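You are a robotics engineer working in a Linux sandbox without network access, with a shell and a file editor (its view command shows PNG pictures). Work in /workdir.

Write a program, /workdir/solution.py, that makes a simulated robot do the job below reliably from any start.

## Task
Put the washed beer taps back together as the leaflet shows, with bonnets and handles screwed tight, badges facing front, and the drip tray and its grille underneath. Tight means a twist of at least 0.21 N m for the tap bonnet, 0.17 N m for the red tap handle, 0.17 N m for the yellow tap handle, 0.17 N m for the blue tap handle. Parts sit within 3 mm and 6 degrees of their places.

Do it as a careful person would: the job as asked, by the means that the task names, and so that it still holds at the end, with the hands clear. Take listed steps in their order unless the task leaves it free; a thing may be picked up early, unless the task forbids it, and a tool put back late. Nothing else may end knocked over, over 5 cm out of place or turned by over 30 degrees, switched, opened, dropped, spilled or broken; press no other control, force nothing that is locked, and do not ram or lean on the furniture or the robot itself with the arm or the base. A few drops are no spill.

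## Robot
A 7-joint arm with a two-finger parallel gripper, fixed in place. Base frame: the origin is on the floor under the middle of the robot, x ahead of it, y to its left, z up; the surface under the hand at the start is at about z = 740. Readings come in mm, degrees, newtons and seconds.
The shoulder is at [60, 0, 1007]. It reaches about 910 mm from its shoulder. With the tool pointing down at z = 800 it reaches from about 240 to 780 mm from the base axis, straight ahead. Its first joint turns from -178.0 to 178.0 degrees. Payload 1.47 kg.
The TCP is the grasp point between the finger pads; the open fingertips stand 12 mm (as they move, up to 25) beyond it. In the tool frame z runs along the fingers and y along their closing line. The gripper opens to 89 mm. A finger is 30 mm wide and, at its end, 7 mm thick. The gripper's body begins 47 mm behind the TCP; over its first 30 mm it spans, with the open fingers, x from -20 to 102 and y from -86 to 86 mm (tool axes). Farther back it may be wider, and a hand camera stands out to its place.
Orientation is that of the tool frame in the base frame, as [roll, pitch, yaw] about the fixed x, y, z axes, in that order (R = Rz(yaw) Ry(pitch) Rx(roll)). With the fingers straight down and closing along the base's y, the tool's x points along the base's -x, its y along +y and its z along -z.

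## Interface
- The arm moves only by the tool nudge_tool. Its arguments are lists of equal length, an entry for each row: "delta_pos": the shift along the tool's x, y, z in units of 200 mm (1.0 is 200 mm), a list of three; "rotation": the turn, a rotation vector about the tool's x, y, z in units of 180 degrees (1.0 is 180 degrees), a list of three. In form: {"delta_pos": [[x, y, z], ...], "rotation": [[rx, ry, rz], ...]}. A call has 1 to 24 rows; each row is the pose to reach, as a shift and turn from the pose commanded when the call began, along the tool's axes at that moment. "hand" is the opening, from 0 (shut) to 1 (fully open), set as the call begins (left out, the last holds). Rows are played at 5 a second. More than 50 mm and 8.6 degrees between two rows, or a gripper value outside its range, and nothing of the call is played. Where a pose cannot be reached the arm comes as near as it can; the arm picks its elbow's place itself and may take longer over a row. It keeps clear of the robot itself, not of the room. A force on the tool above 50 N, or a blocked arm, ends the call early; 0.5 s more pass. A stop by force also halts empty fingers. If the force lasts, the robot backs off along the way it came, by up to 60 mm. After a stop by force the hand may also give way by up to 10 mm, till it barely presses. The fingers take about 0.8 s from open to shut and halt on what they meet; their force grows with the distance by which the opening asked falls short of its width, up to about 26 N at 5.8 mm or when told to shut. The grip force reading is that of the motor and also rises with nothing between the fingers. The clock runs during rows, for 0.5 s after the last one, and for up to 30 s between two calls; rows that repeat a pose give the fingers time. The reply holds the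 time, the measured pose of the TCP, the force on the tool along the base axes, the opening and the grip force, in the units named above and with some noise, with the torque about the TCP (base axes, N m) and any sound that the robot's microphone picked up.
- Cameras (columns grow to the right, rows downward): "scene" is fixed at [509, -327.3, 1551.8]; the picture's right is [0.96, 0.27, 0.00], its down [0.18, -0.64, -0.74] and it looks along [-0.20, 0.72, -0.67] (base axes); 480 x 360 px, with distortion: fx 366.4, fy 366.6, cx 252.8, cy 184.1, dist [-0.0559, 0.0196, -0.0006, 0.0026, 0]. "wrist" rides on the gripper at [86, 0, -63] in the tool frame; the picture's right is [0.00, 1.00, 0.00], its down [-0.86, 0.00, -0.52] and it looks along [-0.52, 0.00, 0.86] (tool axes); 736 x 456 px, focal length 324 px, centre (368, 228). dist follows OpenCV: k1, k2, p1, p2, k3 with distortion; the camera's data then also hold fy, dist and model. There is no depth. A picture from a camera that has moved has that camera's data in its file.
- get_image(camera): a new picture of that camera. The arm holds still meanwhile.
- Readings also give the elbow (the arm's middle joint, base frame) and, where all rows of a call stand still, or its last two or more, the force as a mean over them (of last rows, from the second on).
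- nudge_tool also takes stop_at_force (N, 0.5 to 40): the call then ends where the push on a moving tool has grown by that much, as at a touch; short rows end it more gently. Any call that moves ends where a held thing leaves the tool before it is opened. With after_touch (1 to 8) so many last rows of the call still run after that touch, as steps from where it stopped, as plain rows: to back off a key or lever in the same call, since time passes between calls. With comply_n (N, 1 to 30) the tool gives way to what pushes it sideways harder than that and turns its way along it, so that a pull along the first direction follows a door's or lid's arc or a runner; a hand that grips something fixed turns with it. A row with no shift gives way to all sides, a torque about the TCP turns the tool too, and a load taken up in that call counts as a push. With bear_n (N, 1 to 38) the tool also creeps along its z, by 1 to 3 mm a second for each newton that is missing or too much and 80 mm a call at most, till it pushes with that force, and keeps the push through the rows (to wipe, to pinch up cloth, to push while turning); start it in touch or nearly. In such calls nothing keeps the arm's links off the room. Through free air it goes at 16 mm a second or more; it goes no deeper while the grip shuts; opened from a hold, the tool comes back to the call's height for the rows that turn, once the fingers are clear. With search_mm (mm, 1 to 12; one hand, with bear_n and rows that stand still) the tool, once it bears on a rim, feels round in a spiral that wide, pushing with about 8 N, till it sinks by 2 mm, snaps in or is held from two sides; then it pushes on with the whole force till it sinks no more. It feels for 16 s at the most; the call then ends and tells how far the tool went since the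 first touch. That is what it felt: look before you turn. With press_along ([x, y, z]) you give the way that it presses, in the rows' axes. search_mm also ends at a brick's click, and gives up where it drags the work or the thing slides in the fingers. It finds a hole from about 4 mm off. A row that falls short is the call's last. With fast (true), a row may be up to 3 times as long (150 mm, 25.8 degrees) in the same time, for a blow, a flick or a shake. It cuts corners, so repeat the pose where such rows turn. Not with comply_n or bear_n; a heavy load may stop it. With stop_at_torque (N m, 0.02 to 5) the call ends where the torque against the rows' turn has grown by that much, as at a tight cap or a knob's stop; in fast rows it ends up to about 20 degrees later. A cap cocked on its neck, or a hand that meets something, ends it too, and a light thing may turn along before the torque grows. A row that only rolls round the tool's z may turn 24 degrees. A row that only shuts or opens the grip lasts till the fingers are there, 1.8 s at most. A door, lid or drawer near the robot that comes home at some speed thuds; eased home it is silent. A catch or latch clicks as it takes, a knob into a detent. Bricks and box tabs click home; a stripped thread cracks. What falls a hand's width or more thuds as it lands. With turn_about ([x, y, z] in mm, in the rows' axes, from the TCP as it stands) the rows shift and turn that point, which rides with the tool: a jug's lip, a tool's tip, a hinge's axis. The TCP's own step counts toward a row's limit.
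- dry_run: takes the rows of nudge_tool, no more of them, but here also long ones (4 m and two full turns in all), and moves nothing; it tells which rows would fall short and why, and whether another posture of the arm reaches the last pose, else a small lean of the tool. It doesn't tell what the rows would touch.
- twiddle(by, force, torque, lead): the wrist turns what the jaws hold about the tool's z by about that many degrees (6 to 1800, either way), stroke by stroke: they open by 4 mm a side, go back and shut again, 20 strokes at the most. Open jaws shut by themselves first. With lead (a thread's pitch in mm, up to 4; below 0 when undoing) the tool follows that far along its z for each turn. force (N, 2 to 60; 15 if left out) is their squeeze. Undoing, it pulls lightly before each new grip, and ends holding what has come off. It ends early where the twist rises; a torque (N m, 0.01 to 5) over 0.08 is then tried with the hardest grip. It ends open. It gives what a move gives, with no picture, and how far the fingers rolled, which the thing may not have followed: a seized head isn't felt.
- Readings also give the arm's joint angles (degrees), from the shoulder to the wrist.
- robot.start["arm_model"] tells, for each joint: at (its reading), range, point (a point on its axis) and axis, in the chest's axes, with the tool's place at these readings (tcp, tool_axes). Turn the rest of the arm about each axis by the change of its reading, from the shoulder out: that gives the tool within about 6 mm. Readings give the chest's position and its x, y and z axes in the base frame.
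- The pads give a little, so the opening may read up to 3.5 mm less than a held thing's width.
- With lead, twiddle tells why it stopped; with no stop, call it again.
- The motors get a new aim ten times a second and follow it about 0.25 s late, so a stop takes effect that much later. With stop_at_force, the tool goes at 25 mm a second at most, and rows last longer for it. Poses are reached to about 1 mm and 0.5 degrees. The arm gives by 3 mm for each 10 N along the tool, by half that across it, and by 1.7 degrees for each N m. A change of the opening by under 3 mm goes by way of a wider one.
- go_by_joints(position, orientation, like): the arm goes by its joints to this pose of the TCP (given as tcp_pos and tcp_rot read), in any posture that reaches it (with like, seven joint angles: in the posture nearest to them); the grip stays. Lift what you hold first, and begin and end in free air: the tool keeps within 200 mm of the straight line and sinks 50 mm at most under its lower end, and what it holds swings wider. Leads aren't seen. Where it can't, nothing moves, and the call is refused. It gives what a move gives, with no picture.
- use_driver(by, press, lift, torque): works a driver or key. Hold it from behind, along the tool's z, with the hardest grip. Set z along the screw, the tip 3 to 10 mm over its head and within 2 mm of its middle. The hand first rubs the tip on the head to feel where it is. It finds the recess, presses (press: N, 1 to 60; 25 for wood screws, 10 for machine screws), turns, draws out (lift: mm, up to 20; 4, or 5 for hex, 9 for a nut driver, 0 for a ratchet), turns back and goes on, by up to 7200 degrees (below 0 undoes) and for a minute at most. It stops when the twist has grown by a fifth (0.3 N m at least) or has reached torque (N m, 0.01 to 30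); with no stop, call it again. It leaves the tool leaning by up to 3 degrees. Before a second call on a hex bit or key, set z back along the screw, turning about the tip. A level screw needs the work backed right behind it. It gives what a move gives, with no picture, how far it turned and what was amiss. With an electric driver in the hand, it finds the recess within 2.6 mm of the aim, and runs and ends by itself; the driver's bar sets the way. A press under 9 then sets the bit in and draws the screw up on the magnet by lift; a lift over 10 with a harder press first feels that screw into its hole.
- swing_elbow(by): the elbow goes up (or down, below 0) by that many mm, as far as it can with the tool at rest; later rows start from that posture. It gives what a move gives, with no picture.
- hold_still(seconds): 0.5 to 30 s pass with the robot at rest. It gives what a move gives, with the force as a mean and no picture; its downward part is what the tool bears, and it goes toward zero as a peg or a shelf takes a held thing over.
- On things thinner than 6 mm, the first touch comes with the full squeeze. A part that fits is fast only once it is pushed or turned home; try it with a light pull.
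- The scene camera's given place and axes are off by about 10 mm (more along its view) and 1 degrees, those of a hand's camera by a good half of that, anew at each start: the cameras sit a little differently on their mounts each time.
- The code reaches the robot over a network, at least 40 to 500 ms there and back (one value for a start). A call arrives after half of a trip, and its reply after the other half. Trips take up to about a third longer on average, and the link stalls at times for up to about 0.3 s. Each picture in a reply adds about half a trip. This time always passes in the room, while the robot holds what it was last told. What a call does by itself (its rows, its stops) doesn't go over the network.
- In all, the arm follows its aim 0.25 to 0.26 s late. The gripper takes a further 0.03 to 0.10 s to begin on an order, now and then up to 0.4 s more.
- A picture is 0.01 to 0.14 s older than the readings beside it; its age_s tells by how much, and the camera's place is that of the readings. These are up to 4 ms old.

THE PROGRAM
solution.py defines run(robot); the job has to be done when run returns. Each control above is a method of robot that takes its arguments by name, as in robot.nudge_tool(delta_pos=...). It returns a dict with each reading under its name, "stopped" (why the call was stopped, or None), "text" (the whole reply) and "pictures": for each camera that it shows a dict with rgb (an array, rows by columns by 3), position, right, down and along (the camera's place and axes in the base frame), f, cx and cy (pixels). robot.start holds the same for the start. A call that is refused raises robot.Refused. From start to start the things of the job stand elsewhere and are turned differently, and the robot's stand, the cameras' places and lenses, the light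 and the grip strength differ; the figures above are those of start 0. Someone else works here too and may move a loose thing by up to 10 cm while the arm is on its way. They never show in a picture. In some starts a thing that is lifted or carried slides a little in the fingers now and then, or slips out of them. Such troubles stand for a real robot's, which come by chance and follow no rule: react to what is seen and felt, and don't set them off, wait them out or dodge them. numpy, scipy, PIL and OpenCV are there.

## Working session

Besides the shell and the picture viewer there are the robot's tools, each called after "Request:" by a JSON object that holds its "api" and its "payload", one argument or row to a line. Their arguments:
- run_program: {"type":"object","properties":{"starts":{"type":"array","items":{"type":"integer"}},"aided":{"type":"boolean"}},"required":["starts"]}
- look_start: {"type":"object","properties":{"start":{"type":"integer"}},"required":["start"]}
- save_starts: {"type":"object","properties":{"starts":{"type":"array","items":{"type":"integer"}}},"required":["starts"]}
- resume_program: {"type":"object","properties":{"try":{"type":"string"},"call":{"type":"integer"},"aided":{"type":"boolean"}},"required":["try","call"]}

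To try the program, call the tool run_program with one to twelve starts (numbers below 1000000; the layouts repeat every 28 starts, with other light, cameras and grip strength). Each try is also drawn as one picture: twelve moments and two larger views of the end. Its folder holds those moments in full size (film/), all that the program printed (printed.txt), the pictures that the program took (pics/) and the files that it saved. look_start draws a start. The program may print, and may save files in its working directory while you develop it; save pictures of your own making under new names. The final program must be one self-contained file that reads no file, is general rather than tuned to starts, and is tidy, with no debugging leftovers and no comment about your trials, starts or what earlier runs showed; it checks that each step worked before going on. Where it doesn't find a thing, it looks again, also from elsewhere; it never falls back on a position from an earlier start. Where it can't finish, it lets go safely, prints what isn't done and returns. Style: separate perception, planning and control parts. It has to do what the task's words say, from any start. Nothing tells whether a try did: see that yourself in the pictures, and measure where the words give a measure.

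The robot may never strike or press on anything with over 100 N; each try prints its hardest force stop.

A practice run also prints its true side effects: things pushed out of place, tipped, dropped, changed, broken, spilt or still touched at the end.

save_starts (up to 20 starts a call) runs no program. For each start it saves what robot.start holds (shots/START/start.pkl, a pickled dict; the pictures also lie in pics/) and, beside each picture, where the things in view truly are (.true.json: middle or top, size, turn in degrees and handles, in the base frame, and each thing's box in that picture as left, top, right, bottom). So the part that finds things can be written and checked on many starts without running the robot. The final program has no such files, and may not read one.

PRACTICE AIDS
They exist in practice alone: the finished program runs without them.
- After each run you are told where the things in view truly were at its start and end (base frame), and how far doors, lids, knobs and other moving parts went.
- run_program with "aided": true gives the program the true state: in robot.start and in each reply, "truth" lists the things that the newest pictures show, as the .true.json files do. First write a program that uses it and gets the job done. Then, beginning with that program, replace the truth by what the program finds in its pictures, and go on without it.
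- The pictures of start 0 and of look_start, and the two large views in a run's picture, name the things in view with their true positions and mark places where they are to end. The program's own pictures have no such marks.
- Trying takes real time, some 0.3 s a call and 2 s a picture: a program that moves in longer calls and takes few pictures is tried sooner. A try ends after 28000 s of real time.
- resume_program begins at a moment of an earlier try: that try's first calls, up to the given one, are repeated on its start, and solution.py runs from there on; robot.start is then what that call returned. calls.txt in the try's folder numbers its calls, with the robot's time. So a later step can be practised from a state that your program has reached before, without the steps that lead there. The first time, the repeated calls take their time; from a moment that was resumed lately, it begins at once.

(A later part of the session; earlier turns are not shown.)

```bash
cd /workdir; cat src/10_head.py src/70_arm.py src/75_hand.py
```

```text
"""Put the washed beer taps back together in the order of their leaflet.

Lengths are in mm, angles in degrees and forces in N. The tower's frame has its origin on the
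column's axis, x towards the back, y to the left as seen from the front, and the base's z.
"""
import time
from copy import copy
from dataclasses import dataclass, replace
from functools import lru_cache
from heapq import heappop, heappush
from itertools import permutations, product, takewhile

import cv2
import numpy as np
from scipy.optimize import least_squares
from scipy.sparse.csgraph import dijkstra
from scipy.spatial.transform import Rotation

# ======================================================================================
# Shapes of the things (heights are counted from the bench top)
# ======================================================================================

NOMINAL_BENCH_Z = 740.0

PLATE_X, PLATE_Y, PLATE_TOP = (-159.0, 44.0), 130.0, 4.0
RAIL_X, RAIL_Y, RAIL_TOP = (-62.0, -54.0), (110.0, 120.0), 15.0
STUD_X, STUD_RADIUS, STUD_TOP, NECK_TOP = -72.0, 4.75, 258.0, 210.0
SOCKET_HALF, SOCKET_FOOT, SOCKET_TOP = (11.0, 16.0), 212.0, 228.0
BAR_RADIUS, BAR_HALF, BAR_HEIGHT, COLUMN_RADIUS = 27.0, 112.0, 185.0, 27.0
SPOUT_X, SPOUT_HEIGHT = -108.0, 149.0
TAP_Y = {"red": 76.0, "yellow": 0.0, "blue": -76.0}

RINGS, SCREWED, PANS = ("washer", "seal", "collar"), ("bonnet", "handle"), ("tray", "grille")
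RADIUS = {"washer": 9.5, "seal": 9.5, "collar": 9.5, "bonnet": 15.0, "handle": 12.4, "badge": 29.0}
HEIGHT = {"washer": 10.0, "seal": 8.0, "collar": 12.0, "bonnet": 30.0, "handle": 84.0, "badge": 78.0,
          "tray": 24.0, "grille": 22.0}
SEAT = {"washer": 210.0, "seal": 220.0, "collar": 231.0, "bonnet": 201.0, "handle": 243.0, "badge": 214.0,
        "tray": 5.0, "grille": 19.0}
BOARD_TOP, RACK_SEAT = 14.0, 6.0
BONNET_BORE, FERRULE = 12.0, 16.0
BADGE_CENTRE, BADGE_HALF, BADGE_STEM = 49.0, 6.0, (((4.5, 10.0), (0.0, 12.0)), ((5.5, 14.0), (12.0, 23.0)))
TRAY_HALF, TRAY_WALL, TRAY_X = (45.0, 108.0), 3.0, -106.5
GRILLE_HALF, GRILLE_TOP, FIN_Y, FIN_HALF = (40.5, 103.5), 5.0, 88.5, (22.0, 2.5)
LEAFLET_HALF, LEAFLET_LENGTH, LEAFLET_LEAN, LEAFLET_FOOT = 210.0, 300.0, 30.0, 6.0


# ======================================================================================
# Geometry
# ======================================================================================

UP = np.array([0.0, 0.0, 1.0])
TOOL_DOWN = np.diag([-1.0, 1.0, -1.0])


def unit(v):
    return v / np.linalg.norm(v, axis=-1, keepdims=True)


def wrap(angle, period=360.0):
    return (angle + period / 2) % period - period / 2


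def bearing(v):
    return float(np.degrees(np.arctan2(v[1], v[0])))


def heading(angle):
    return np.array([np.cos(np.radians(angle)), np.sin(np.radians(angle)), 0.0])


def turn_z(angle):
    cosine, sine = np.cos(np.radians(angle)), np.sin(np.radians(angle))
    return np.array([[cosine, -sine, 0.0], [sine, cosine, 0.0], [0.0, 0.0, 1.0]])


def turn_by(vector):
    return Rotation.from_rotvec(vector, degrees=True).as_matrix()


def turn_vector(matrix):
    return Rotation.from_matrix(matrix).as_rotvec(degrees=True)


@dataclass
class Frame:
    """A rigid placement: origin and axes (as columns) in an outer frame."""
    origin: np.ndarray
    axes: np.ndarray

    @classmethod
    def flat(cls, x, y, z, yaw=0.0):
        return cls(np.array([x, y, z], float), turn_z(yaw))

    @property
    def yaw(self):
        return bearing(self.axes[:, 0])

    def outer(self, points):
        return np.asarray(points, float) @ self.axes.T + self.origin

    def inner(self, points):
        return (np.asarray(points, float) - self.origin) @ self.axes

    def inverse(self):
        return Frame(-self.origin @ self.axes, self.axes.T)

    def __matmul__(self, other):
        return Frame(self.outer(other.origin), self.axes @ other.axes)


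@dataclass
class Pose:
    """A tool pose. yaw is the way the hand camera looks and counts whole turns; a pitch above
    zero swings the fingertips that way, a roll above zero swings them to the left. With
    bent_up, the wrist is bent upwards from the forearm."""
    point: np.ndarray
    yaw: float
    pitch: float = 0.0
    roll: float = 0.0
    bent_up: bool = False

    @property
    def axes(self):
        angles = [self.yaw, -self.pitch, self.roll]
        return Rotation.from_euler("ZYX", angles, degrees=True).as_matrix() @ TOOL_DOWN

    @property
    def frame(self):
        return Frame(np.asarray(self.point, float), self.axes)

    @classmethod
    def of(cls, frame, near_yaw, bent_up=False):
        yaw, pitch, roll = Rotation.from_matrix(frame.axes @ TOOL_DOWN).as_euler("ZYX", degrees=True)
        return cls(frame.origin.copy(), near_yaw + wrap(yaw - near_yaw), -pitch, roll, bent_up)

    def shifted(self, shift):
        return replace(self, point=self.point + np.asarray(shift, float))

    def raised(self, by):
        return self.shifted(by * UP)

    def at_height(self, z):
        return self.raised(z - self.point[2])

    def towards(self, other, share):
        def mix(a, b):
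            return a + share * (b - a)
        return Pose(mix(self.point, other.point), mix(self.yaw, other.yaw),
                    mix(self.pitch, other.pitch), mix(self.roll, other.roll), other.bent_up)

    def turned_about(self, point, angle):
        """The pose after a turn about the upright through a point."""
        return replace(self, point=point + turn_z(angle) @ (self.point - point), yaw=self.yaw + angle)


# ======================================================================================
# Control: the arm
# ======================================================================================

ROW_SHIFT, ROW_TURN, ROW_ROLL, MOST_ROWS = 48.0, 8.2, 22.0, 24


class Trouble(Exception):
    """A step did not go as it should."""


class Slipped(Trouble):
    """What the hand held is no longer in it."""


class Hopeless(Trouble):
    """Trying again would not help."""


class Arm:
    """Moves the tool through poses in the base frame and takes pictures."""

    def __init__(self, robot):
        self.robot = robot
        self.mount = Mount()
        self.reading = robot.start
        self.aim = Pose.of(self.tool, 0.0)

    @property
    def tool(self):
        axes = Rotation.from_euler("xyz", self.reading["tcp_rot"], degrees=True).as_matrix()
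        return Frame(np.array(self.reading["tcp_pos"], float), axes)

    @property
    def pose(self):
        return Pose.of(self.tool, self.aim.yaw, self.aim.bent_up)

    @property
    def opening(self):
        return float(self.reading["opening"])

    @property
    def force(self):
        return np.array(self.reading["force"], float)

    def play(self, poses, opening=None, **options):
        """Run one call through these poses; True if it got to their end."""
        start = self.aim.frame
        rows = [start.inverse() @ pose.frame for pose in poses]
        if opening is not None:
            options["hand"] = float(np.clip(opening / FULL_OPENING, 0.0, 1.0))
        reply = self.robot.nudge_tool(delta_pos=[(row.origin / 200).tolist() for row in rows],
                                      rotation=[(turn_vector(row.axes) / 180).tolist() for row in rows],
                                      **options)
        self.reading, self.aim = reply, poses[-1]
        done = not reply["stopped"] and "out of reach" not in reply["text"]
        return self.check(done and "bear_n" not in options)

    def check(self, arrived):
        """Take note of where a call has left the tool, and of whether its load is still there."""
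        if not arrived:
            self.aim = self.pose
        if "left the tool" in (self.reading["stopped"] or ""):
            raise Slipped("it slipped out of the fingers")
        return arrived

    def rows_to(self, start, end, step):
        """Poses on the straight way between two poses, with a soft start and end."""
        shift = np.linalg.norm(end.point - start.point)
        lean = np.hypot(end.pitch - start.pitch, end.roll - start.roll)
        turn = abs(end.yaw - start.yaw)
        upright = max(abs(start.pitch), abs(start.roll), lean, shift) < 0.01
        length = max(shift / step, turn / ROW_ROLL if upright else (turn + lean) / ROW_TURN)
        ease = [0.3, 0.65] if length > 1.5 and step > 15 else []
        steps = np.array(ease + [1.0] * max(1, int(np.ceil(length - 2 * sum(ease)))) + ease[::-1])
        return [start.towards(end, share) for share in np.cumsum(steps) / steps.sum()]

    def go(self, *waypoints, step=ROW_SHIFT, rest=1, opening=None, **options):
        """Go straight from waypoint to waypoint; True if nothing stopped the tool."""
        rows = []
        for waypoint in waypoints:
            rows += self.rows_to(rows[-1] if rows else self.aim, waypoint, step)
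        rows += [waypoints[-1]] * rest
        while rows:
            count = sum(1 for _ in takewhile(lambda row: abs(row.yaw - self.aim.yaw) < 170, rows[:MOST_ROWS]))
            if not self.play(rows[:count], opening, **options):
                return False
            rows, opening = rows[count:], None
        return True

    def move(self, *waypoints, **options):
        """Like go, for ways that ought to be free."""
        if not self.go(*waypoints, **options):
            miss = np.linalg.norm(self.pose.point - waypoints[-1].point)
            if self.reading["stopped"] or miss > 4.0:
                raise Trouble(f"a move ended {miss:.0f} mm short: {self.reading['stopped'] or 'out of reach'}")

    def true_up(self):
        """In free air, take out any lasting offset between the aim and the measured pose."""
        target, misses = self.aim, []
        for rise in (8.0, 4.0, 0.0):
            self.move(target.raised(rise), step=3.0)
            misses.append(self.pose.point - self.aim.point)
        note(self, f"true up {np.array(misses).tolist()}")
        self.aim = replace(self.pose, point=target.point + np.mean(misses, axis=0))
        self.move(target, step=3.0)

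    def set_opening(self, opening):
        self.play([self.aim] * 2, opening)
        return self.opening

    def raise_elbow(self):
        """Bring the elbow back over the line from the shoulder to the wrist, if it has strayed."""
        side = heading(azimuth(Posture.of(self.aim).wrist) + 90)
        if abs((np.array(self.reading["elbow"]) - SHOULDER) @ side) > 45:
            self.reading = self.robot.swing_elbow(by=150)

    def jump(self, pose):
        """Go by the joints to a pose in free air."""
        angles = Rotation.from_matrix(pose.axes).as_euler("xyz", degrees=True)
        self.reading = self.robot.go_by_joints(position=pose.point.tolist(), orientation=angles.tolist(),
                                               like=[float(angle) for angle in Posture.of(pose).joints])
        self.aim = pose
        self.check(not self.reading["stopped"])
        self.true_up()

    def look(self):
        picture = self.robot.get_image(camera="wrist")["pictures"]["wrist"]
        return View(picture, self.tool, self.opening, self.mount)


# ======================================================================================
# Control: looking round, fetching and carrying
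# ======================================================================================

# Tool poses in the tower's frame (point, yaw, pitch) from which the whole work place is seen.
SURVEY = [((-215, 30, 330), -30, 22), ((-270, 220, 330), -25, 10), ((-290, 290, 290), -5, 0),
          ((-230, -190, 330), -50, 0), ((-230, -260, 330), -130, -10), ((-60, -290, 310), -180, -28),
          ((-15, 0, 375), -180, -27), ((-150, 230, 320), -180, -20), ((-250, 130, 330), -270, 0),
          ((-110, -190, 330), -265, 22)]


def within_reach(pose):
    """The pose, turned and drawn in as far as the arm needs."""
    for _ in range(40):
        posture = Posture.of(pose)
        if abs(posture.twist) > WIDEST_TWIST - 8:
            pose = replace(pose, yaw=pose.yaw + 4 * np.sign(posture.twist))
        elif posture.stretch > LONGEST_STRETCH - 14:
            pose = pose.shifted(-10 * heading(azimuth(pose.point)))
    return pose


def survey_poses(tower):
    return [within_reach(Pose(tower.outer(point), tower.yaw + yaw, pitch)) for point, yaw, pitch in SURVEY]


def first_survey(arm):
    """Find the tower from high up, look at the bench from all round it, and build the scene."""
    views, sightings = [], []
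    for side in (20, 60, -25, 0, 40, -50):
        pose = Pose(SHOULDER * [1, 1, 0] + 340 * heading(side) + (NOMINAL_BENCH_Z + 430) * UP, side - 40.0)
        (arm.move if views else arm.jump)(pose)
        views.append(arm.look())
        sightings.append(find_tower(views[-1]))
        if sightings[-1][1] > 0.75:
            break
    rough, score = max(sightings, key=lambda sighting: sighting[1])
    if score < 0.55:
        raise Trouble("the tower is nowhere to be seen")
    survey = survey_poses(rough)
    for pose in survey:
        arm.move(pose, rest=2)
        views.append(arm.look())
    calibrate(arm.mount, views)
    tower, support = refine_tower(views[-len(survey):], rough)
    if support < GOOD_SUPPORT:
        raise Trouble("the tower's place could not be measured")
    return Scene(tower, survey, views[-len(survey):])


class Hand:
    """Goes about the scene without touching it, takes things up and sets them down."""

    def __init__(self, arm, scene):
        self.arm, self.scene = arm, scene
        self.thing, self.held = None, None
        self.perch = arm.aim

    def room(self, opening):
        load = [solid.within(self.held) for solid in self.thing.body] if self.thing else []
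        return Room(self.scene.solids(self.thing), self.scene.floor, opening, load)

    def travel(self, goal, opening=None):
        arm = self.arm
        if goal.bent_up != arm.aim.bent_up:
            tower = self.scene.tower
            spot = tower.outer((-90, np.copysign(290, tower.inner(goal.point)[1] - 150), 280))
            switch = within_reach(unwound(Pose(spot, azimuth(spot) - 180, -15.0)))
            postures = [switch, replace(switch, pitch=-80.0, bent_up=True)]
            self.travel(postures[arm.aim.bent_up], opening)
            arm.jump(postures[goal.bent_up])
        way = self.room(max(arm.opening, opening or 0.0)).route(arm.aim, goal)
        if way is None:
            raise Trouble("there is no clear way")
        if len(way) > 1 and not self.thing:
            arm.move(way[0], opening=opening, rest=0)
            arm.raise_elbow()
            way, opening = way[1:], None
        arm.move(*way, opening=opening)
        arm.raise_elbow()
        self.perch = goal
        if self.thing and arm.opening < WIDTH[self.thing.kind] / 2:
            raise Slipped("it is no longer in the fingers")

    def back_off(self):
        """Go up again to where the last way through free air ended."""
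        arm = self.arm
        if np.linalg.norm((self.perch.point - arm.aim.point)[:2]) < 80 and self.perch.point[2] > arm.aim.point[2]:
            arm.go(arm.aim.at_height(self.perch.point[2]), step=10.0, stop_at_force=20)

    def look_from(self, poses):
        """Pictures from these poses, each raised as far as is needed to be well clear."""
        arm, views, room = self.arm, [], self.room(FULL_OPENING)
        for pose in poses:
            raised = (within_reach(pose.raised(rise)) for rise in range(0, 200, 20))
            clear = next((higher for higher in raised if room.clearance(higher) > 15), None)
            if clear:
                self.travel(clear)
                if arm.opening < FULL_OPENING - 5:
                    arm.set_opening(FULL_OPENING)
                views.append(arm.look())
        return views

    def look_around(self, point):
        """Pictures of a spot from three sides."""
        back = azimuth(point) - 180
        above = point + 170 * UP
        return self.look_from([Pose(above - 20 * heading(back + turn), back + turn, -12.0) for turn in (70, 0, -70)])

    def look_elsewhere(self):
        """Look for the missing things from other places than before."""
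        shifts = self.scene.tower.axes @ np.array([[45, -45, -40], [-45, 45, -40]]).T
        for shift in shifts.T:
            if self.scene.missing():
                self.scene.take_stock(self.look_from([pose.shifted(shift) for pose in self.scene.survey]))

    def search(self, thing):
        """Look for a lost thing where it was last known, then all over the bench; True if it is found."""
        scene = self.scene
        last = thing.middle * [1, 1, 0] + scene.floor * UP
        close = self.look_around(last)
        for standing in scene.spot({thing.kind}, close, scene.around(last, 140)) if close else ():
            if standing.name == thing.name and scene.vacant(standing):
                if thing.kind in ("badge", "handle") + PANS:
                    thing.frame = standing.frame
                    scene.things.append(thing)
                    return True
                if scene.identify(thing, close, standing.middle):
                    return True
        if scene.identify(thing, close, last):
            return True
        views = self.look_from(scene.survey)
        known = Space([solid for other in scene.things for solid in other.solids if other.kind not in PANS])
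        spots = [spot for spot in scene.novelties(views) if known.distance(spot + 5 * UP, 20.0) > 2.0]
        print('      novelties', [scene.tower.inner(spot)[:2] for spot in spots])
        return any(scene.identify(thing, views + close + self.look_around(spot), spot) for spot in spots[:8])

    def choose(self, things, tap):
        """Of some things, the one that is easiest to get, and its grip."""
        for plan in (plan_transfer, plan_detour):
            options = [(thing, plan(self.scene, thing, tap)) for thing in things]
            options = [(thing, grip) for thing, grip in options if grip]
            if options:
                return min(options, key=lambda option: option[1].cost)
        raise Hopeless("it is out of reach" if things else "it is nowhere to be seen")

    def fetch(self, kind, tap):
        """Take up a part of this kind, after a last look at it from close by."""
        arm, scene = self.arm, self.scene
        if not scene.loose(kind, tap):
            self.look_elsewhere()
        thing, grip = self.choose(scene.loose(kind, tap), tap)
        for _ in range(6):
            thing.missed_grips += (grip.pose,)
            self.travel(grip.pose.raised(grip.hover), grip.opening)
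            before = replace(thing)
            if not (scene.find_again(thing, [arm.look()], 40) or scene.find_again(thing, self.look_around(thing.middle), 140)):
                scene.lose(thing)
                raise Trouble("it is no longer where it was")
            change = thing.frame @ before.frame.inverse()
            note(arm, f"shift {thing.middle - before.middle} turn {turn_vector(change.axes)}")
            still = np.linalg.norm(thing.middle - before.middle) < 3.0 and np.linalg.norm(turn_vector(change.axes)) < 5.0
            if still and np.linalg.norm(arm.aim.point - grip.pose.point) < grip.hover + 5:
                pose = Pose.of(change @ grip.pose.frame, grip.pose.yaw, grip.pose.bent_up)
                return self.grasp(thing, replace(grip, pose=pose))
            thing.missed_grips = thing.missed_grips[:-1]
            thing, grip = self.choose([thing], tap)
        raise Trouble("it does not keep still")

    def grasp(self, thing, grip):
        arm, pose = self.arm, grip.pose
        arm.go(pose.raised(grip.hover - 3), pose.raised(3.0), pose, step=5.0, stop_at_force=5)
        note(arm, f"miss {arm.pose.point - pose.point}")
        if arm.pose.point[2] - pose.point[2] > 3.0:
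            raise Trouble("the fingers met something on their way down to it")
        width = arm.set_opening(0.0)
        if abs(width - WIDTH[thing.kind] + 0.5) > 2.2:
            arm.set_opening(max(grip.opening, width + 4))
            self.scene.lose(thing)
            raise Trouble(f"the fingers shut to {width:.1f} mm on it")
        self.thing, self.held, thing.missed_grips = thing, hold_of(thing, pose), thing.missed_grips[:-1]
        self.held.origin[[0, 2]] += (pose.point - arm.pose.point) @ pose.axes[:, [0, 2]]
        if not arm.go(pose.raised(1.1 * grip.hover), step=10.0, stop_at_force=12, rest=0):
            self.release(8)
            thing.missed_grips += (pose,)
            raise Trouble("it does not come free")

    def bring(self, plan, rise):
        """Carry the load to some height over where a plan wants the tool; the plan's result or None.

        The load is looked at there, and the plan is made anew if it has moved in the fingers.
        """
        arm, thing = self.arm, self.thing
        for _ in range(3):
            thing.frame = arm.tool @ self.held
            placing = plan(arm.pose)
            if placing is None:
                return None
            self.travel(placing.pose.raised(rise))
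            moved = in_fingers(replace(thing, frame=arm.tool @ self.held), arm.look())
            if moved is None:
                break
            self.held = arm.tool.inverse() @ moved
        return placing

    def lower(self, rest, force, below=3.0):
        """Lower the hand till it meets something; returns how high over the given pose it then is."""
        arm, slow = self.arm, rest.raised(5.0)
        if arm.aim.point[2] < slow.point[2] + 3 or arm.go(slow, step=5.0, stop_at_force=force, rest=0):
            arm.go(rest.raised(-below), step=2.5, stop_at_force=force)
        return arm.pose.point[2] - rest.point[2]

    def release(self, play):
        thing, self.thing = self.thing, None
        thing.frame = self.arm.tool @ self.held
        self.arm.set_opening(WIDTH[thing.kind] + play)

    def set_down(self, tap):
        """Set the load down where it is easy to take up again."""
        thing = self.thing
        stopover = self.bring(lambda pose: plan_stopover(self.scene, thing, tap, pose), 35.0)
        if stopover is None:
            raise Hopeless("there is no room to set it down")
        height = self.lower(stopover.pose, 5)
        self.held = (self.arm.tool.inverse() @ Frame(-height * UP, np.eye(3))) @ self.arm.tool @ self.held
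        self.release(8)
        thing.missed_grips = ()
        self.back_off()

    def recover(self, trouble, tap):
        """After some trouble, get the hand empty and into free air."""
        arm, thing = self.arm, self.thing
        if thing and (isinstance(trouble, Slipped) or arm.opening < WIDTH[thing.kind] / 2):
            thing.frame, self.thing = arm.tool @ self.held, None
            self.scene.lose(thing)
            arm.set_opening(WIDTH[thing.kind] + 6)
        self.back_off()
        if self.thing:
            self.set_down(tap)
```

```bash
cd /workdir; cat src/80_fitting.py src/90_run.py
```

```text
# ======================================================================================
# Control: fitting the parts
# ======================================================================================

THREAD_PITCH, THREAD_LENGTH = 1.5, 4.5
TIGHT = {"bonnet": 0.21, "handle": 0.17}
SNUG = 0.12
FEELING = [radius * heading(angle) for radius, angles in ((1.8, range(0, 360, 90)), (3.5, range(22, 360, 45)))
           for angle in angles]


class Fitter:
    """Puts one part in its place, makes it fast, and checks that it is there."""

    def __init__(self, hand, kind, tap):
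        self.hand, self.arm, self.scene = hand, hand.arm, hand.scene
        self.kind, self.tap, self.seat = kind, tap, hand.scene.seat(kind, tap)
        self.turned = 0.0

    @property
    def thing(self):
        return self.hand.thing or self.scene.fitted(self.kind, self.tap)

    def place(self):
        """Put the held part on its seat and let go; False if that can't be done the way it is held."""
        hand, kind, thing = self.hand, self.kind, self.thing
        placing = hand.bring(lambda pose: plan_placing(self.scene, thing, self.tap, pose), entry_height(kind))
        if placing is None:
            return False
        if kind == "grille":
            hand.lower(placing.pose, 4)
        elif kind in RINGS:
            self.feel_in(placing.pose, STUD_TOP - SEAT[kind] - 8.0, 8)
        else:
            self.feel_in(placing.pose.raised(THREAD_LENGTH * (kind in SCREWED)), 4.0, 8 if kind in SCREWED else 6)
        self.turned = 0.0
        if placing.stroke:
            self.stroke(placing.stroke, 15.0, stop_at_torque=SNUG)
        hand.release({"tray": 13, "grille": 9}.get(kind, 7))
        thing.fitted_at = self.tap
        if kind != "tray":
            thing.frame = self.seat
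        return True

    def finish(self):
        """Bring the part from where it was put to where it has to be, and check that."""
        {"bonnet": self.tighten, "handle": self.tighten, "tray": self.push_home, "grille": self.bed_in}.get(
            self.kind, self.confirm)()

    def feel_in(self, seated, slack, force):
        """Lower the part; where it catches more than slack over its seat, try again beside that."""
        arm = self.arm
        height = self.hand.lower(seated, force)
        for shift in FEELING:
            if height < slack:
                break
            note(arm, f"catches at {height:.1f} off {arm.pose.point - seated.point}")
            arm.move(arm.aim.raised(4.0), seated.shifted(shift).raised(height + 4.0), step=4.0)
            height = self.hand.lower(seated.shifted(shift), force)
        note(arm, f"{self.kind} rests at {height:.1f} off {(arm.pose.point - seated.point)[:2]}")
        if height >= slack:
            raise Trouble("it does not go in")

    def shows_seated(self, thing, views):
        """Whether the views show a thing within a little of its seat's height."""
        found, support = refined(replace(thing, frame=self.seat), views, "z")
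        miss = self.seat.inner(found.frame.origin)
        note(self.arm, f"inspect {thing.name} {miss} support {support:.2f}")
        return support > 0.4 and abs(miss[2]) < 2.5

    def look_at_seat(self):
        point = self.seat.outer(HEIGHT[self.kind] * UP)
        back = azimuth(point) - 180
        return self.hand.look_from([Pose(point + 50 * UP + 40 * heading(back), back + turn, -10.0) for turn in (100, -100)])

    def confirm(self):
        thing = self.thing
        self.arm.move(self.arm.aim.raised(55 if self.kind == "badge" else entry_height(self.kind)), step=20.0)
        if not (self.shows_seated(thing, [self.arm.look()]) or self.shows_seated(thing, self.look_at_seat())):
            self.scene.lose(thing)
            raise Trouble("it is not to be seen in its place")

    def stroke(self, angle, step, **options):
        """Shut the fingers and turn the part clockwise by up to an angle; True if it went all the way."""
        arm, start = self.arm, self.arm.aim
        turns = np.linspace(0, angle, int(np.ceil(angle / step)) + 1)
        rows = [start.turned_about(self.seat.origin, -turn).raised(-THREAD_PITCH * turn / 360) for turn in turns]
        free = arm.play(rows[:1] + rows, 0.0, fast=abs(start.pitch) > 0.1, **options)
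        note(arm, f"{self.turned:.0f} + {start.yaw - arm.aim.yaw:.0f} pitch {arm.aim.pitch:.0f}")
        self.turned += start.yaw - arm.aim.yaw
        if abs(arm.opening - WIDTH[self.kind]) > 3.0:
            raise Slipped("it is not on its thread")
        return free

    def next_stroke(self, strokes, angle, step, **options):
        """Open the fingers, turn them back, and make a stroke."""
        arm = self.arm
        start = strokes.pose.raised(max(THREAD_LENGTH - THREAD_PITCH * self.turned / 360, 0.0))
        back = start.yaw - arm.aim.yaw
        shares = np.linspace(1, 0, int(abs(back) / 21) + 2)[1:]
        rows = [start.turned_about(self.seat.origin, -back * share) for share in shares]
        if not arm.play([arm.aim] + rows, WIDTH[self.kind] + 8, fast=True):
            raise Trouble("the hand does not turn freely round it")
        return self.stroke(min(angle, strokes.stroke), step, **options)

    def run_down(self, strokes):
        """Turn the part till it is tight; False if it never gets so."""
        limit = self.turned + 1800
        while self.turned < limit:
            if not self.next_stroke(strokes, LONGEST_STROKE, 17.0, stop_at_torque=SNUG):
                if not self.next_stroke(strokes, 88, 22.0, stop_at_torque=TIGHT[self.kind] + 0.03):
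                    return True
        return False

    def tighten(self):
        """A stroke that is stopped springs back, so the last one is let slip in the pads."""
        arm, kind, thing = self.arm, self.kind, self.thing
        strokes = plan_strokes(self.scene, thing, self.tap)
        if strokes is None:
            raise Hopeless("there is no room to turn it")
        if abs(strokes.pose.pitch - arm.aim.pitch) > 1.5 or np.linalg.norm(strokes.pose.point - arm.aim.point) > 25:
            self.hand.back_off()
            self.hand.travel(strokes.pose.raised(entry_height(kind) + THREAD_LENGTH), WIDTH[kind] + 8)
            if self.hand.lower(strokes.pose.raised(THREAD_LENGTH), 6, below=0.0) > 3.0:
                raise Trouble("the fingers do not get round it")
        try:
            if not self.run_down(strokes):
                raise Hopeless("it does not get tight")
            for _ in range(3):
                self.next_stroke(strokes, 66, 22.0)
                twist = arm.reading["ft_torque"][2]
                if twist >= TIGHT[kind]:
                    break
        except Slipped:
            self.scene.lose(thing)
            raise
        finally:
            arm.set_opening(WIDTH[kind] + 8)
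        spy(arm, kind)
        note(arm, f"twist {twist}")
        self.confirm()

    def push_home(self):
        """Push the tray to the back of its holder with the shut fingertips."""
        arm, tower, tray = self.arm, self.scene.tower, self.thing
        self.hand.back_off()
        behind = TRAY_X - TRAY_HALF[0] - TRAY_STAGE - 20
        pusher = unwound(Pose(tower.outer((behind, 0, 12 + fingertip_depth(0))), tower.yaw - 90, 0.0, 15.0))
        self.hand.travel(pusher.raised(35), 0.0)
        arm.move(pusher, step=15.0)
        arm.go(pusher.shifted(55 * tower.axes[:, 0]), step=4.0, stop_at_force=8)
        note(arm, f"pushed {tower.inner(arm.pose.point)}")
        arm.move(pusher, pusher.raised(35), step=15.0)
        found, support = refined(replace(tray, frame=self.seat), [arm.look()], "xyc", (6, 4, 2))
        miss = self.seat.inverse() @ found.frame
        note(arm, f"tray {miss.origin} {miss.yaw:.1f} {support:.2f}")
        if support < GOOD_SUPPORT or np.linalg.norm(miss.origin) > 2.8:
            self.scene.lose(tray)
            raise Trouble("it is not home in its holder")
        tray.frame = found.frame

    def bed_in(self):
        """Feel how high the grille's ends lie, and ease in any that rests on the tray's rim."""
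        arm, hand, level = self.arm, self.hand, 0
        opening = WIDTH["grille"] + 9
        ends = [grip.pose.raised(-TIP_LIFT) for grip in pan_grips(self.thing, arm.aim.pitch if arm.aim.bent_up else -55, False)]
        ends.sort(key=lambda end: np.linalg.norm(end.point - arm.aim.point))
        for end in ends * 4:
            if np.linalg.norm(end.point - arm.aim.point) > 15:
                hand.back_off()
                hand.travel(end.raised(HOVER["grille"]), opening)
            else:
                arm.move(end.raised(8.0), step=4.0)
            height = hand.lower(end, 3)
            note(arm, f"grille end at {height:.1f}")
            level = level + 1 if abs(height) < 2.5 else 0
            if level == 2:
                return hand.back_off()
            if not level:
                if height > 13.0 or arm.set_opening(0.0) < WIDTH["grille"] / 2:
                    break
                try:
                    self.feel_in(end, 2.5, 4)
                finally:
                    arm.set_opening(opening)
        self.scene.lose(self.thing)
        raise Trouble("it does not lie level in the tray")


# ======================================================================================
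# The job
# ======================================================================================

LOWER_PARTS = ("washer", "seal", "bonnet", "collar")
AFTER_BADGES = ([(kind, "blue") for kind in LOWER_PARTS + ("handle",)]
                + [(kind, tap) for tap in ("yellow", "red") for kind in LOWER_PARTS]
                + [("handle", "yellow"), ("handle", "red"), ("tray", "holder"), ("grille", "holder")])
MOST_TRIES = 8


def find_lost(hand, fitter):
    """Search for what is lost. What is not on the bench may have dropped onto its seat."""
    scene = hand.scene
    while scene.lost:
        thing = scene.lost.pop()
        if hand.search(thing):
            note(hand.arm, f"found {scene.tower.inner(thing.middle)} axis {thing.axis}")
        elif np.linalg.norm((thing.middle - fitter.seat.origin)[:2]) < 30:
            if fitter.shows_seated(thing, fitter.look_at_seat()):
                thing.frame, thing.fitted_at = fitter.seat, fitter.tap
                scene.things.append(thing)


def do_step(hand, kind, tap):
    """Fit one part; returns None, or why that could not be done."""
    fitter, trouble = Fitter(hand, kind, tap), None
    for _ in range(MOST_TRIES):
        try:
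            if trouble:
                hand.recover(trouble, tap)
                if isinstance(trouble, Hopeless):
                    break
                find_lost(hand, fitter)
                trouble = None
            if not fitter.thing:
                hand.fetch(kind, tap)
                if not fitter.place():
                    hand.set_down(tap)
                    continue
            fitter.finish()
            return None
        except (Trouble, hand.arm.robot.Refused) as problem:
            trouble = problem
            note(hand.arm, f"TROUBLE {trouble} at {hand.scene.tower.inner(hand.arm.pose.point)}")
            hand.arm.look()
    return str(trouble or "it could not be brought into a grip that suits")


def run(robot):
    arm = Arm(robot)
    scene = first_survey(arm)
    hand = Hand(arm, scene)
    hand.look_elsewhere()
    for kind, tap in ([("badge", tap) for tap in plan_badges(scene)] + AFTER_BADGES)[PICK]:
        reason = do_step(hand, kind, tap)
        if reason:
            print("NOT DONE:", kind, tap, reason)
    hand.travel(scene.survey[0])
```

```bash
cd /workdir; cat src/45_things.py src/47_fallen.py src/50_scene.py
```

```text
# ======================================================================================
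# Perception: the loose things
# ======================================================================================


@dataclass(eq=False)
class Thing:
    """A part. Its frame stands at the middle of its foot; a badge's face looks along -x."""
    kind: str
    frame: Frame
    colour: str = ""
    fitted_at: str = ""
    missed_grips: tuple = ()

    @property
    def name(self):
        return f"{self.colour} {self.kind}".strip()

    @property
    def middle(self):
        return self.frame.outer(HEIGHT[self.kind] / 2 * UP)

    @property
    def axis(self):
        return self.frame.axes[:, 2]

    @property
    def lying(self):
        return abs(self.axis[2]) < 0.7

    @property
    def reversed(self):
        """The same outline the other way round: a badge back to front, anything else end for end."""
        if self.kind == "badge":
            return replace(self, frame=self.frame @ Frame.flat(0, 0, 0, 180))
        return replace(self, frame=self.frame @ Frame(HEIGHT[self.kind] * UP, turn_by([180, 0, 0])))

    def shape(self, eye):
        if self.kind in RINGS:
            return sleeve_shape(eye, RADIUS[self.kind], HEIGHT[self.kind])
        if self.kind == "badge":
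            return badge_shape(eye, with_stem=self.lying)
        return {"bonnet": bonnet_shape, "handle": handle_shape, "tray": tray_shape, "grille": grille_shape}[self.kind](eye)

    @property
    def body(self):
        """Its solids, in its own frame."""
        height = HEIGHT[self.kind]
        if self.kind == "badge":
            return [Solid.rod((-BADGE_HALF, 0, BADGE_CENTRE), (BADGE_HALF, 0, BADGE_CENTRE), RADIUS["badge"]),
                    Solid.block((-5, 5), (-14, 14), (0, 22))]
        if self.kind == "tray":
            x, y = TRAY_HALF
            return ([Solid.block((-x, x), (-y, y), (0, 2))]
                    + [Solid.block((s * x, s * (x - TRAY_WALL)), (-y, y), (0, height)) for s in (-1, 1)]
                    + [Solid.block((-x, x), (s * y, s * (y - TRAY_WALL)), (0, height)) for s in (-1, 1)])
        if self.kind == "grille":
            (x, y), (long, thick) = GRILLE_HALF, FIN_HALF
            return ([Solid.block((-x, x), (-y, y), (0, GRILLE_TOP))]
                    + [Solid.block((-long, long), (y - thick, y + thick), (0, height)) for y in (-FIN_Y, FIN_Y)])
        return [Solid.rod((0, 0, 0), (0, 0, height), RADIUS[self.kind])]

    @property
    def solids(self):
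        return [solid.within(self.frame) for solid in self.body]


def end_rim(eye, height, outward, radius, rounding):
    """The half of an end's rim that belongs to the silhouette; outward is 1 for a top, -1 for a foot."""
    return rounded_rim(eye, height * UP, radius, rounding, far=outward * (eye[2] - height) > 0)


def sleeve_shape(eye, radius, height):
    low, high = 0.8, height - 0.8
    return np.vstack([end_rim(eye, low, -1, radius, 0.8), end_rim(eye, high, 1, radius, 0.8),
                      flanks(eye, low * UP, high * UP, (radius, radius), spacing=1.0)])


def bonnet_shape(eye):
    """From below, its wide bore shows too."""
    outline = sleeve_shape(eye, RADIUS["bonnet"], HEIGHT["bonnet"])
    if eye[2] < -0.2 * np.linalg.norm(eye):
        outline = np.vstack([outline, arc((0, 0, 0), BONNET_BORE, spacing=1.0)])
    return outline


def handle_shape(eye):
    """A painted cone with a rounded top, on a metal ferrule."""
    radius, height = RADIUS["handle"], HEIGHT["handle"]
    outline = [end_rim(eye, height - 4.5, 1, radius, 5.0), end_rim(eye, 0.8, -1, 8.6, 0.8),
               flanks(eye, (FERRULE + 2) * UP, (height - 8) * UP, (8.2, radius), spacing=2.0),
               flanks(eye, 2 * UP, (FERRULE - 1) * UP, (8.4, 8.4), spacing=2.0)]
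    if abs(unit(eye - FERRULE * UP)[2]) < 0.9:
        outline.append(arc(FERRULE * UP, 8.2, bearing(eye), 60.0, spacing=0.7))
    return np.vstack(outline)


def badge_shape(eye, with_stem):
    """The disc is a short sleeve that lies on its side; from the front, its face shows too."""
    disc = Frame(np.array([BADGE_HALF, 0.0, BADGE_CENTRE]), turn_by([0, -90, 0]))
    outline = sleeve_shape(disc.inner(eye), RADIUS["badge"], 2 * BADGE_HALF)[::2]
    if eye[0] < -0.2 * np.linalg.norm(eye):
        outline = np.vstack([outline, arc(2 * BADGE_HALF * UP, RADIUS["badge"] - 1.5, spacing=2.0)])
    outline = np.hstack([disc.outer(outline[:, :3]), outline[:, 3:] @ disc.axes.T])
    outline = outline[(np.abs(outline[:, 1]) > 15) | (outline[:, 2] > BADGE_CENTRE)]
    if with_stem:
        for (x, y), (low, high) in BADGE_STEM:
            box = box_outline(eye, (-x, -y, low), (x, y, high), spacing=1.0, foot=not low)
            outline = np.vstack([outline, box[box[:, 2] < high - 0.1]])
    return outline


def tray_shape(eye):
    x, y = TRAY_HALF
    return np.vstack([rectangle(x - inset, y - inset, HEIGHT["tray"], corner=8.0) for inset in (0.0, TRAY_WALL)])


def grille_shape(eye):
    x, y = GRILLE_HALF
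    return box_outline(eye, (-x, -y, 0.0), (x, y, GRILLE_TOP), spacing=3.0, foot=True)


def paints(tones):
    """How much each pixel shows of each of the taps' colours."""
    redness, blueness = tones[..., 1], tones[..., 2]
    return {"red": ramp(redness, 0.3, 0.5) * ramp(blueness, -0.25, -0.1),
            "yellow": ramp(-blueness, 0.45, 0.7) * ramp(-redness, -0.35, -0.25),
            "blue": ramp(blueness, 0.35, 0.5) * ramp(blueness - redness, 0.55, 0.75)}


def tones_at(views, wood, points):
    """The typical tones of some points in the views that show most of them; wood's if none does."""
    shown = [(view, view.shows(points)) for view in views]
    tones = [np.median(against_wood(view.sample(view.rgb, view.project(points[seen])), wood), axis=0)
             for view, seen in shown if seen.mean() > 0.5]
    return np.median(tones, axis=0) if tones else np.zeros(3)


def name_ring(tones):
    """White is a washer, green a seal and brass a collar."""
    _, redness, blueness = tones
    return "seal" if redness < -0.3 else "washer" if blueness > 0.1 else "collar"


def round_tops(views, plan, height, radius):
    """Level circles at this height: their middles, each with the views that show it best."""
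    circle = arc((0, 0, 0), radius, spacing=0.5)
    votes = np.array([edge_votes(edge_field(view, plan, height), plan, circle) for view in views])
    count = min(3, len(views))
    tops = []
    for point, _ in peaks(plan, best_views(votes, count), 0.58 if count > 1 else 0.5, 1.5 * radius, height):
        column, row = plan.cell(point)
        tops.append((point, [views[i] for i in np.argsort(votes[:, row, column])[-count:]]))
    return tops


def refined(thing, views, free, reaches=(4, 3, 2), pivot=None):
    """The thing, moved onto its outline in the pictures, and that outline's support."""
    frame, support = fit_shape(views, thing.frame, thing.shape, free, reaches, pivot)
    return replace(thing, frame=frame), support


def find_sleeves(views, wood, plan, floor=0.0):
    """The rings and bonnets that stand on a level."""
    def standing(top):
        return Frame(top + (plan.frame.origin[2] + floor - top[2]) * UP, plan.frame.axes)

    found = [refined(Thing("bonnet", standing(top)), best, "xy")
             for top, best in round_tops(views, plan, floor + HEIGHT["bonnet"], RADIUS["bonnet"] - 0.3)]
    found += [refined(Thing(name_ring(tones_at(best, wood, arc(top, 7.5)[:, :3])), standing(top)), best, "xy")
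              for top, best in round_tops(views, plan, floor + HEIGHT["washer"], RADIUS["washer"] - 0.3)]
    return found


def find_handles(views, wood, plan, floor=BOARD_TOP):
    found = []
    for top, best in round_tops(views, plan, floor + HEIGHT["handle"] - 4, RADIUS["handle"] - 0.5):
        paint = paints(tones_at(best, wood, arc(top, 6.0)[:, :3]))
        colour = max(paint, key=paint.get)
        if paint[colour] > 0.5:
            foot = Frame(top - (HEIGHT["handle"] - 4) * UP, plan.frame.axes)
            found.append(refined(Thing("handle", foot, colour), best, "xy"))
    return found


def find_badges(views, wood, plan):
    """The badges in their rack, by the colours of their faces in the views from their front."""
    painted = [paints(against_wood(view.rgb, wood)) for view in views]
    found = []
    for colour in TAP_Y:
        votes, counts = 0.0, 0.0
        for view, paint in zip(views, painted):
            face = cv2.morphologyEx(paint[colour], cv2.MORPH_CLOSE, np.ones((9, 9), np.uint8))
            layers, seen = zip(*(plan.draw(view, face, RACK_SEAT + BADGE_CENTRE + rise) for rise in (-18, 0, 18)))
            ahead = plan.local[..., 0] - plan.frame.inner(view.eye)[0]
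            weight = np.all(seen, axis=0) * ramp(ahead, 20.0, 90.0)
            votes = votes + weight * cv2.blur(np.mean(layers, axis=0), (3, int(36 / plan.step) | 1))
            counts = counts + weight
        fits = [refined(Thing("badge", Frame(point, plan.frame.axes) @ Frame.flat(0, 0, 0, yaw)
                              @ Frame.flat(BADGE_HALF, 0, 0), colour), views, "xyc", (8, 5, 3, 2))
                for point, _ in peaks(plan, votes / (counts + 0.4), 0.25, 30.0, RACK_SEAT)[:4] for yaw in (-10, 10)]
        found += [max(fits, key=lambda fit: fit[1])] if fits else []
    return found


def find_pan(kind, views, wood, plan):
    """The bright tray or the dark grille: the best rectangle of its size, and its outline's support."""
    half, top = (TRAY_HALF, HEIGHT["tray"] - 1) if kind == "tray" else (GRILLE_HALF, GRILLE_TOP - 1)
    tones, seen = zip(*(plan.draw(view, against_wood(view.rgb, wood)[..., 0], top) for view in views))
    count = np.maximum(np.sum(seen, axis=0), 1)
    field = np.sum([edge_field(view, plan, top) for view in views], axis=0) / count
    dark = cv2.blur(np.sum(np.multiply(tones, seen), axis=0) / count, (25, 25)) < -0.45
    outline = rectangle(*half, 0.0, corner=6.0, spacing=1.0)
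    maps = [(yaw, edge_votes(field, plan, outline, yaw) * (dark == (kind == "grille"))) for yaw in np.arange(-90, 90, 2.0)]
    fits = []
    for yaw, votes in sorted(maps, key=lambda entry: -entry[1].max())[:3]:
        point = plan.point(*cv2.minMaxLoc(votes)[3])
        fits.append(refined(Thing(kind, Frame(point, plan.frame.axes @ turn_z(yaw))), views, "xyc"))
    return max(fits, key=lambda fit: fit[1])


# ======================================================================================
# Perception: things that have fallen
# ======================================================================================


def changes(before, after, wood, plan, height):
    """How much of what two rounds of pictures show at each cell is new, and not bare bench."""
    total, count = 0.0, 0.0
    for view in after:
        earlier = min(before, key=lambda other: np.linalg.norm(other.eye - view.eye))
        (old, seen_old), (new, seen_new) = (plan.draw(one, against_wood(one.smooth, wood), height) for one in (earlier, view))
        seen = seen_old & seen_new
        if np.linalg.norm(earlier.eye - view.eye) < 8.0 and seen.sum() > 100:
            old += np.median((new - old)[seen], axis=0)
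            change = np.maximum(np.maximum(new - cv2.dilate(old, None), cv2.erode(old, None) - new), 0)
            change = ramp(np.linalg.norm(change / np.float32([0.25, 0.12, 0.18]), axis=-1), 0.3, 1.0)
            total = total + seen * cv2.blur(change * ramp(oddness(new), 0.5, 1.0), (7, 7))
            count = count + seen
    return total / (count + 0.7) + np.zeros(plan.local.shape[:2])


def resting_frames(kind):
    """The ways in which a part can rest on a level, with its middle over the origin."""
    if kind in PANS:
        return [Frame.flat(0, 0, 0, yaw) for yaw in range(0, 180, 3)]
    half, thick = HEIGHT[kind] / 2, {"badge": BADGE_HALF, "handle": 10.5}.get(kind, RADIUS[kind])
    tips = {"badge": (90, -90), "handle": (87,)}.get(kind, (90,))
    frames = [Frame.flat(0, 0, thick, yaw) @ Frame(np.zeros(3), turn_by([0, tip, 0])) @ Frame.flat(0, 0, -half)
              for tip in tips for yaw in range(0, 180 if kind in RINGS else 360, 8 if kind == "handle" else 12)]
    ends = {"badge": (), "bonnet": (0, 180)}.get(kind, (0,))
    return frames + [Frame(half * UP, turn_by([tip, 0, 0])) @ Frame.flat(0, 0, -half) for tip in ends]


def find_fallen(thing, views, spot):
    """The best placement of a part near a spot on the bench, however it lies, and its support."""
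    reach = TRAY_HALF[1] if thing.kind in PANS else HEIGHT[thing.kind] / 2
    span = 16.0 + 0.6 * reach
    plan, level = Plan(Frame(spot, np.eye(3)), *[(-span - reach - 25, span + reach + 25)] * 2, 1.5), 12.0
    near = np.abs(plan.local).max(axis=-1) < span
    fields = [[cv2.GaussianBlur(layer, (0, 0), 0.7) for layer in edge_field(view, plan, level)] for view in views]
    guesses = []
    for rest, floor in product(resting_frames(thing.kind), (0.0, 5.0, 10.0, 15.0)):
        guess = replace(thing, frame=Frame(spot + floor * UP, np.eye(3)) @ rest)
        votes = []
        for view, field in zip(views, fields):
            outline = guess.shape(guess.frame.inner(view.eye))
            points, ahead = (view.on_level(view.project(guess.frame.outer(outline[:, :3] + step * outline[:, 3:])), spot[2] + level)
                             for step in (0.0, 0.5))
            votes.append(edge_votes(field, plan, np.hstack([(points - spot) * [1, 1, 0], ahead - points])))
        _, score, _, cell = cv2.minMaxLoc(np.where(near, np.mean(votes, axis=0), -1.0))
        guesses.append((score, replace(guess, frame=Frame(plan.point(*cell) - spot, np.eye(3)) @ guess.frame)))
    fits, tried = [], []
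    for _, guess in sorted(guesses, key=lambda entry: -entry[0]):
        if len(fits) < 6 and all(np.linalg.norm(turn_vector(guess.frame.axes @ other.T)) > 20 for other in tried):
            tried.append(guess.frame.axes)
            fits.append(refined(guess, views, "xyzab" + "c" * (thing.kind not in RINGS + SCREWED), (5, 4, 3, 2, 2)))
    return max(fits, key=lambda fit: fit[1])


def upper_skin(thing):
    """Points on the side of a part that is turned up, where its colour shows."""
    kind, frame = thing.kind, thing.frame
    if kind == "badge":
        side = np.sign(frame.axes[2, 0]) if thing.lying else -1.0
        return frame.outer(arc((side * BADGE_HALF, 0, BADGE_CENTRE), 23.0, plane=(1, 2))[:, :3])
    if thing.lying:
        return frame.outer(line(0.35 * HEIGHT[kind] * UP, 0.85 * HEIGHT[kind] * UP, 0.5)[:, :3]) + 0.85 * RADIUS[kind] * UP
    return thing.middle + arc(HEIGHT[kind] / 2 * UP, 0.75 * RADIUS[kind])[:, :3]


def bore_contrast(bonnet, views):
    """How clearly the wide bore shows in a bonnet's foot; middling if no view faces the foot."""
    bore, contrasts = arc((0, 0, 0), BONNET_BORE, spacing=1.0), []
    for view in views:
        if unit(bonnet.frame.inner(view.eye))[2] < -0.3:
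            points, tangents = bonnet.frame.outer(bore[:, :3]), bore[:, 3:] @ bonnet.frame.axes.T
            contrasts.append(np.median(nearest_edges(view, points, tangents, 1.5)[2]))
    return np.median(contrasts) if contrasts else 15.0


def recognised(thing, views, wood):
    """A fitted outline turned the way round that the pictures show; None if its colour is wrong."""
    kind = thing.kind
    if kind in PANS:
        return thing
    if kind != "badge" and abs(thing.axis[2]) > 0.94:
        level = Rotation.align_vectors([np.sign(thing.axis[2]) * UP], [thing.axis])[0].as_matrix() @ thing.frame.axes
        thing = replace(thing, frame=Frame(thing.middle - HEIGHT[kind] / 2 * level[:, 2], level))
    tones = tones_at(views, wood, upper_skin(thing))
    painted = bool(thing.colour) and paints(tones)[thing.colour] > 0.5
    if kind in RINGS:
        right, reverse = name_ring(tones) == kind and oddness(tones) > 0.6, thing.axis[2] < 0
    elif kind == "bonnet":
        right, reverse = greyness(tones) > 0.5, bore_contrast(thing.reversed, views) > bore_contrast(thing, views)
    elif kind == "badge":
        right, reverse = painted or (tones[0] < -0.55 and greyness(tones) > 0.5), painted != (thing.frame.axes[2, 0] < 0)
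    else:
        right, reverse = painted, False
    return (thing.reversed if reverse else thing) if right else None


def in_fingers(thing, view):
    """Where a held thing is, if it has slid or swung between the pads; None if it has not."""
    tool = view.tool
    closing = tool.axes[:, 1]
    upward = unit(UP - closing[2] * closing)
    pads = Frame(tool.outer((fingertip_depth(view.opening) - 6) * UP), np.column_stack([np.cross(closing, upward), closing, upward]))
    _, unmoved = refined(thing, [view], "z", (2,), pads)
    slides = [replace(thing, frame=Frame(thing.frame.origin - slide * upward, thing.frame.axes))
              for slide in np.arange(0.0, min(HEIGHT[thing.kind], 21.0), 4.0)]
    best, support = max((refined(slid, [view], "zb", (4, 3, 2), pads) for slid in slides), key=lambda fit: fit[1])
    change = pads.inverse() @ best.frame @ thing.frame.inverse() @ pads
    moved = abs(change.origin[2]) > 2.0 or np.linalg.norm(turn_vector(change.axes)) > 3.0
    print('      in fingers', change.origin, turn_vector(change.axes), f'{unmoved:.2f} {support:.2f}')
    return best.frame if moved and support > max(unmoved + 0.1, 0.45) else None


# ======================================================================================
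# Perception: the whole scene
# ======================================================================================

WORK_X, WORK_Y = (-345.0, 150.0), (-490.0, 350.0)
GOOD_SUPPORT = 0.5
SURE_SUPPORT = {"badge": 0.48, "tray": 0.55, "grille": 0.55}
STOCK = ([(kind, "", 3) for kind in RINGS + ("bonnet",)] + [("tray", "", 1), ("grille", "", 1)]
         + [(kind, colour, 1) for kind in ("handle", "badge") for colour in TAP_Y])


class Scene:
    """What is known of the bench."""

    def __init__(self, tower, survey, views):
        self.tower, self.floor = tower, tower.origin[2]
        self.survey, self.first_views = survey, views
        colours = [wood_colour(view, Plan(tower, WORK_X, WORK_Y, 4.0), 0.3) for view in views]
        self.wood = np.median([colour for colour in colours if colour is not None], axis=0)
        self.leaflet = leaflet_solid(find_leaflet(views, self.wood, tower)[0])
        self.things, self.lost, self.clutter, self.spots, self.slots = [], [], [], [], []
        self.take_stock(views)

    def loose(self, kind, colour=""):
        return [thing for thing in self.things
                if thing.kind == kind and thing.colour in ("", colour) and not thing.fitted_at]

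    def fitted(self, kind, tap):
        return next((thing for thing in self.things if (thing.kind, thing.fitted_at) == (kind, tap)), None)

    def missing(self):
        return [f"{colour} {kind}".strip() for kind, colour, count in STOCK
                if sum((thing.kind, thing.colour) == (kind, colour) for thing in self.things) < count]

    def lose(self, thing):
        """A thing is no longer where it was taken to be."""
        thing.fitted_at = ""
        self.things.remove(thing)
        self.lost.append(thing)

    def seat(self, kind, tap):
        """Where a part belongs."""
        if kind == "grille":
            tray = self.fitted("tray", tap)
            return (tray.frame if tray else self.seat("tray", tap)) @ Frame.flat(0, 0, SEAT["grille"] - SEAT["tray"])
        x = {"tray": TRAY_X, "badge": 0.0}.get(kind, STUD_X)
        return self.tower @ Frame.flat(x, TAP_Y.get(tap, 0.0), SEAT[kind])

    def solids(self, without=None, at_tap=None):
        """All obstacles but one thing, and but the stud that is being worked on with its parts."""
        things = [thing for thing in self.things
                  if thing is not without and (thing.fitted_at != at_tap or thing.kind == "badge")]
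        return (tower_solids(self.tower, at_tap) + [self.leaflet] + self.clutter
                + [solid for thing in things for solid in thing.solids])

    def supposing(self, thing, frame, fitted_at=""):
        """Copies of the scene and of one of its things, with that thing elsewhere."""
        scene, moved = copy(self), replace(thing, frame=frame, fitted_at=fitted_at)
        scene.things = [moved if other is thing else other for other in self.things]
        return scene, moved

    def free_slots(self, badge):
        return [slot for slot in self.slots
                if all(np.linalg.norm(other.frame.origin - slot.origin) > 20 for other in self.things if other is not badge)]

    def free_spots(self, thing):
        """A few roomy spots on the bench, neither very near to the robot nor far from it."""
        room = Space(self.solids(thing)).distance(self.spots + 3 * UP, 120.0)
        rating = room - 0.25 * np.abs(np.linalg.norm(self.spots[:, :2], axis=1) - 520)
        chosen = []
        for index in np.argsort(-rating):
            if room[index] > HEIGHT[thing.kind] / 2 + 15 and all(np.linalg.norm(self.spots[index] - spot) > 70 for spot in chosen):
                chosen.append(self.spots[index])
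        return chosen[:3]

    def around(self, point, span):
        return Plan(Frame(point * [1, 1, 0] + self.floor * UP, self.tower.axes), (-span, span), (-span, span), 1.5)

    def vacant(self, place, but=None):
        """Whether no known thing is where this one would be."""
        return all(np.linalg.norm(place.middle - other.middle) > 12 for other in self.things if other is not but)

    def spot(self, kinds, views, plan):
        """Loose things of these kinds that stand upright in some views, the clearest first."""
        found = []
        if set(kinds) & {*RINGS, "bonnet"}:
            found += find_sleeves(views, self.wood, plan)
        if "handle" in kinds:
            found += find_handles(views, self.wood, plan)
        if "badge" in kinds:
            found += find_badges(views, self.wood, plan)
        found += [find_pan(kind, views, self.wood, plan) for kind in PANS if kind in kinds]
        return [thing for thing, support in sorted(found, key=lambda fit: -fit[1])
                if support > GOOD_SUPPORT and thing.kind in kinds]

    def take_stock(self, views):
        """Find the things that are missing so far, and what else stands on the bench."""
        kinds = {name.split()[-1] for name in self.missing()}
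        for thing in self.spot(kinds, views, Plan(self.tower, WORK_X, WORK_Y, 1.5)):
            if thing.name in self.missing() and self.vacant(thing):
                self.things.append(thing)
                self.slots += [thing.frame] if thing.kind == "badge" else []
        self.clutter, self.spots = find_clutter(self.first_views, self.wood, self.tower, self.leaflet, self.things)

    def find_again(self, thing, views, span):
        """Bring a loose thing's place up to date; False if the views don't show it within span."""
        free = "xy" if thing.kind in RINGS + SCREWED and not thing.lying else "xyc"
        again, support = refined(thing, views, free, (9, 6, 3, 2), Frame(thing.middle, np.eye(3)))
        if support < GOOD_SUPPORT - 0.1 * thing.lying:
            found = [one for one in self.spot({thing.kind}, views, self.around(thing.middle, span))
                     if one.name == thing.name and self.vacant(one, thing) and thing.axis[2] > 0.9]
            if not found:
                return False
            again = min(found, key=lambda one: np.linalg.norm(one.middle - thing.middle))
        thing.frame = again.frame
        return True

    def novelties(self, views):
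        """The spots on the bench that look different from the first survey, the largest first."""
        plan = Plan(self.tower, (-400, 220), (-560, 420), 1.5)
        news = np.max([changes(self.first_views, views, self.wood, plan, height) for height in (6, 18)], axis=0)
        _, _, stats, middles = cv2.connectedComponentsWithStats(np.uint8(news > 0.45))
        areas = stats[1:, cv2.CC_STAT_AREA]
        return [plan.point(*middles[1 + index]) for index in np.argsort(-areas) if areas[index] > 12]

    def identify(self, thing, views, spot):
        """Whether the views show a lost thing at a spot; if so, it is known again."""
        space = Space(tower_solids(self.tower) + [self.leaflet])
        spot = spot * [1, 1, 0] + self.floor * UP
        views = [view for view in views if view.shows(spot[None])[0]
                 and space.distance(np.linspace(spot + 10 * UP, view.eye, 80)[3:], 10.0).min() > 0]
        views = sorted(views, key=lambda view: np.linalg.norm(view.eye - spot))[:6]
        if len(views) < 2:
            return False
        found, support = find_fallen(thing, views, spot)
        print('      identify', self.tower.inner(spot), self.tower.inner(found.middle), found.axis, f'{support:.2f}')
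        found = support > SURE_SUPPORT.get(thing.kind, 0.64) and self.vacant(found) and recognised(found, views, self.wood)
        if found:
            thing.frame = found.frame
            self.things.append(thing)
        return bool(found)
```

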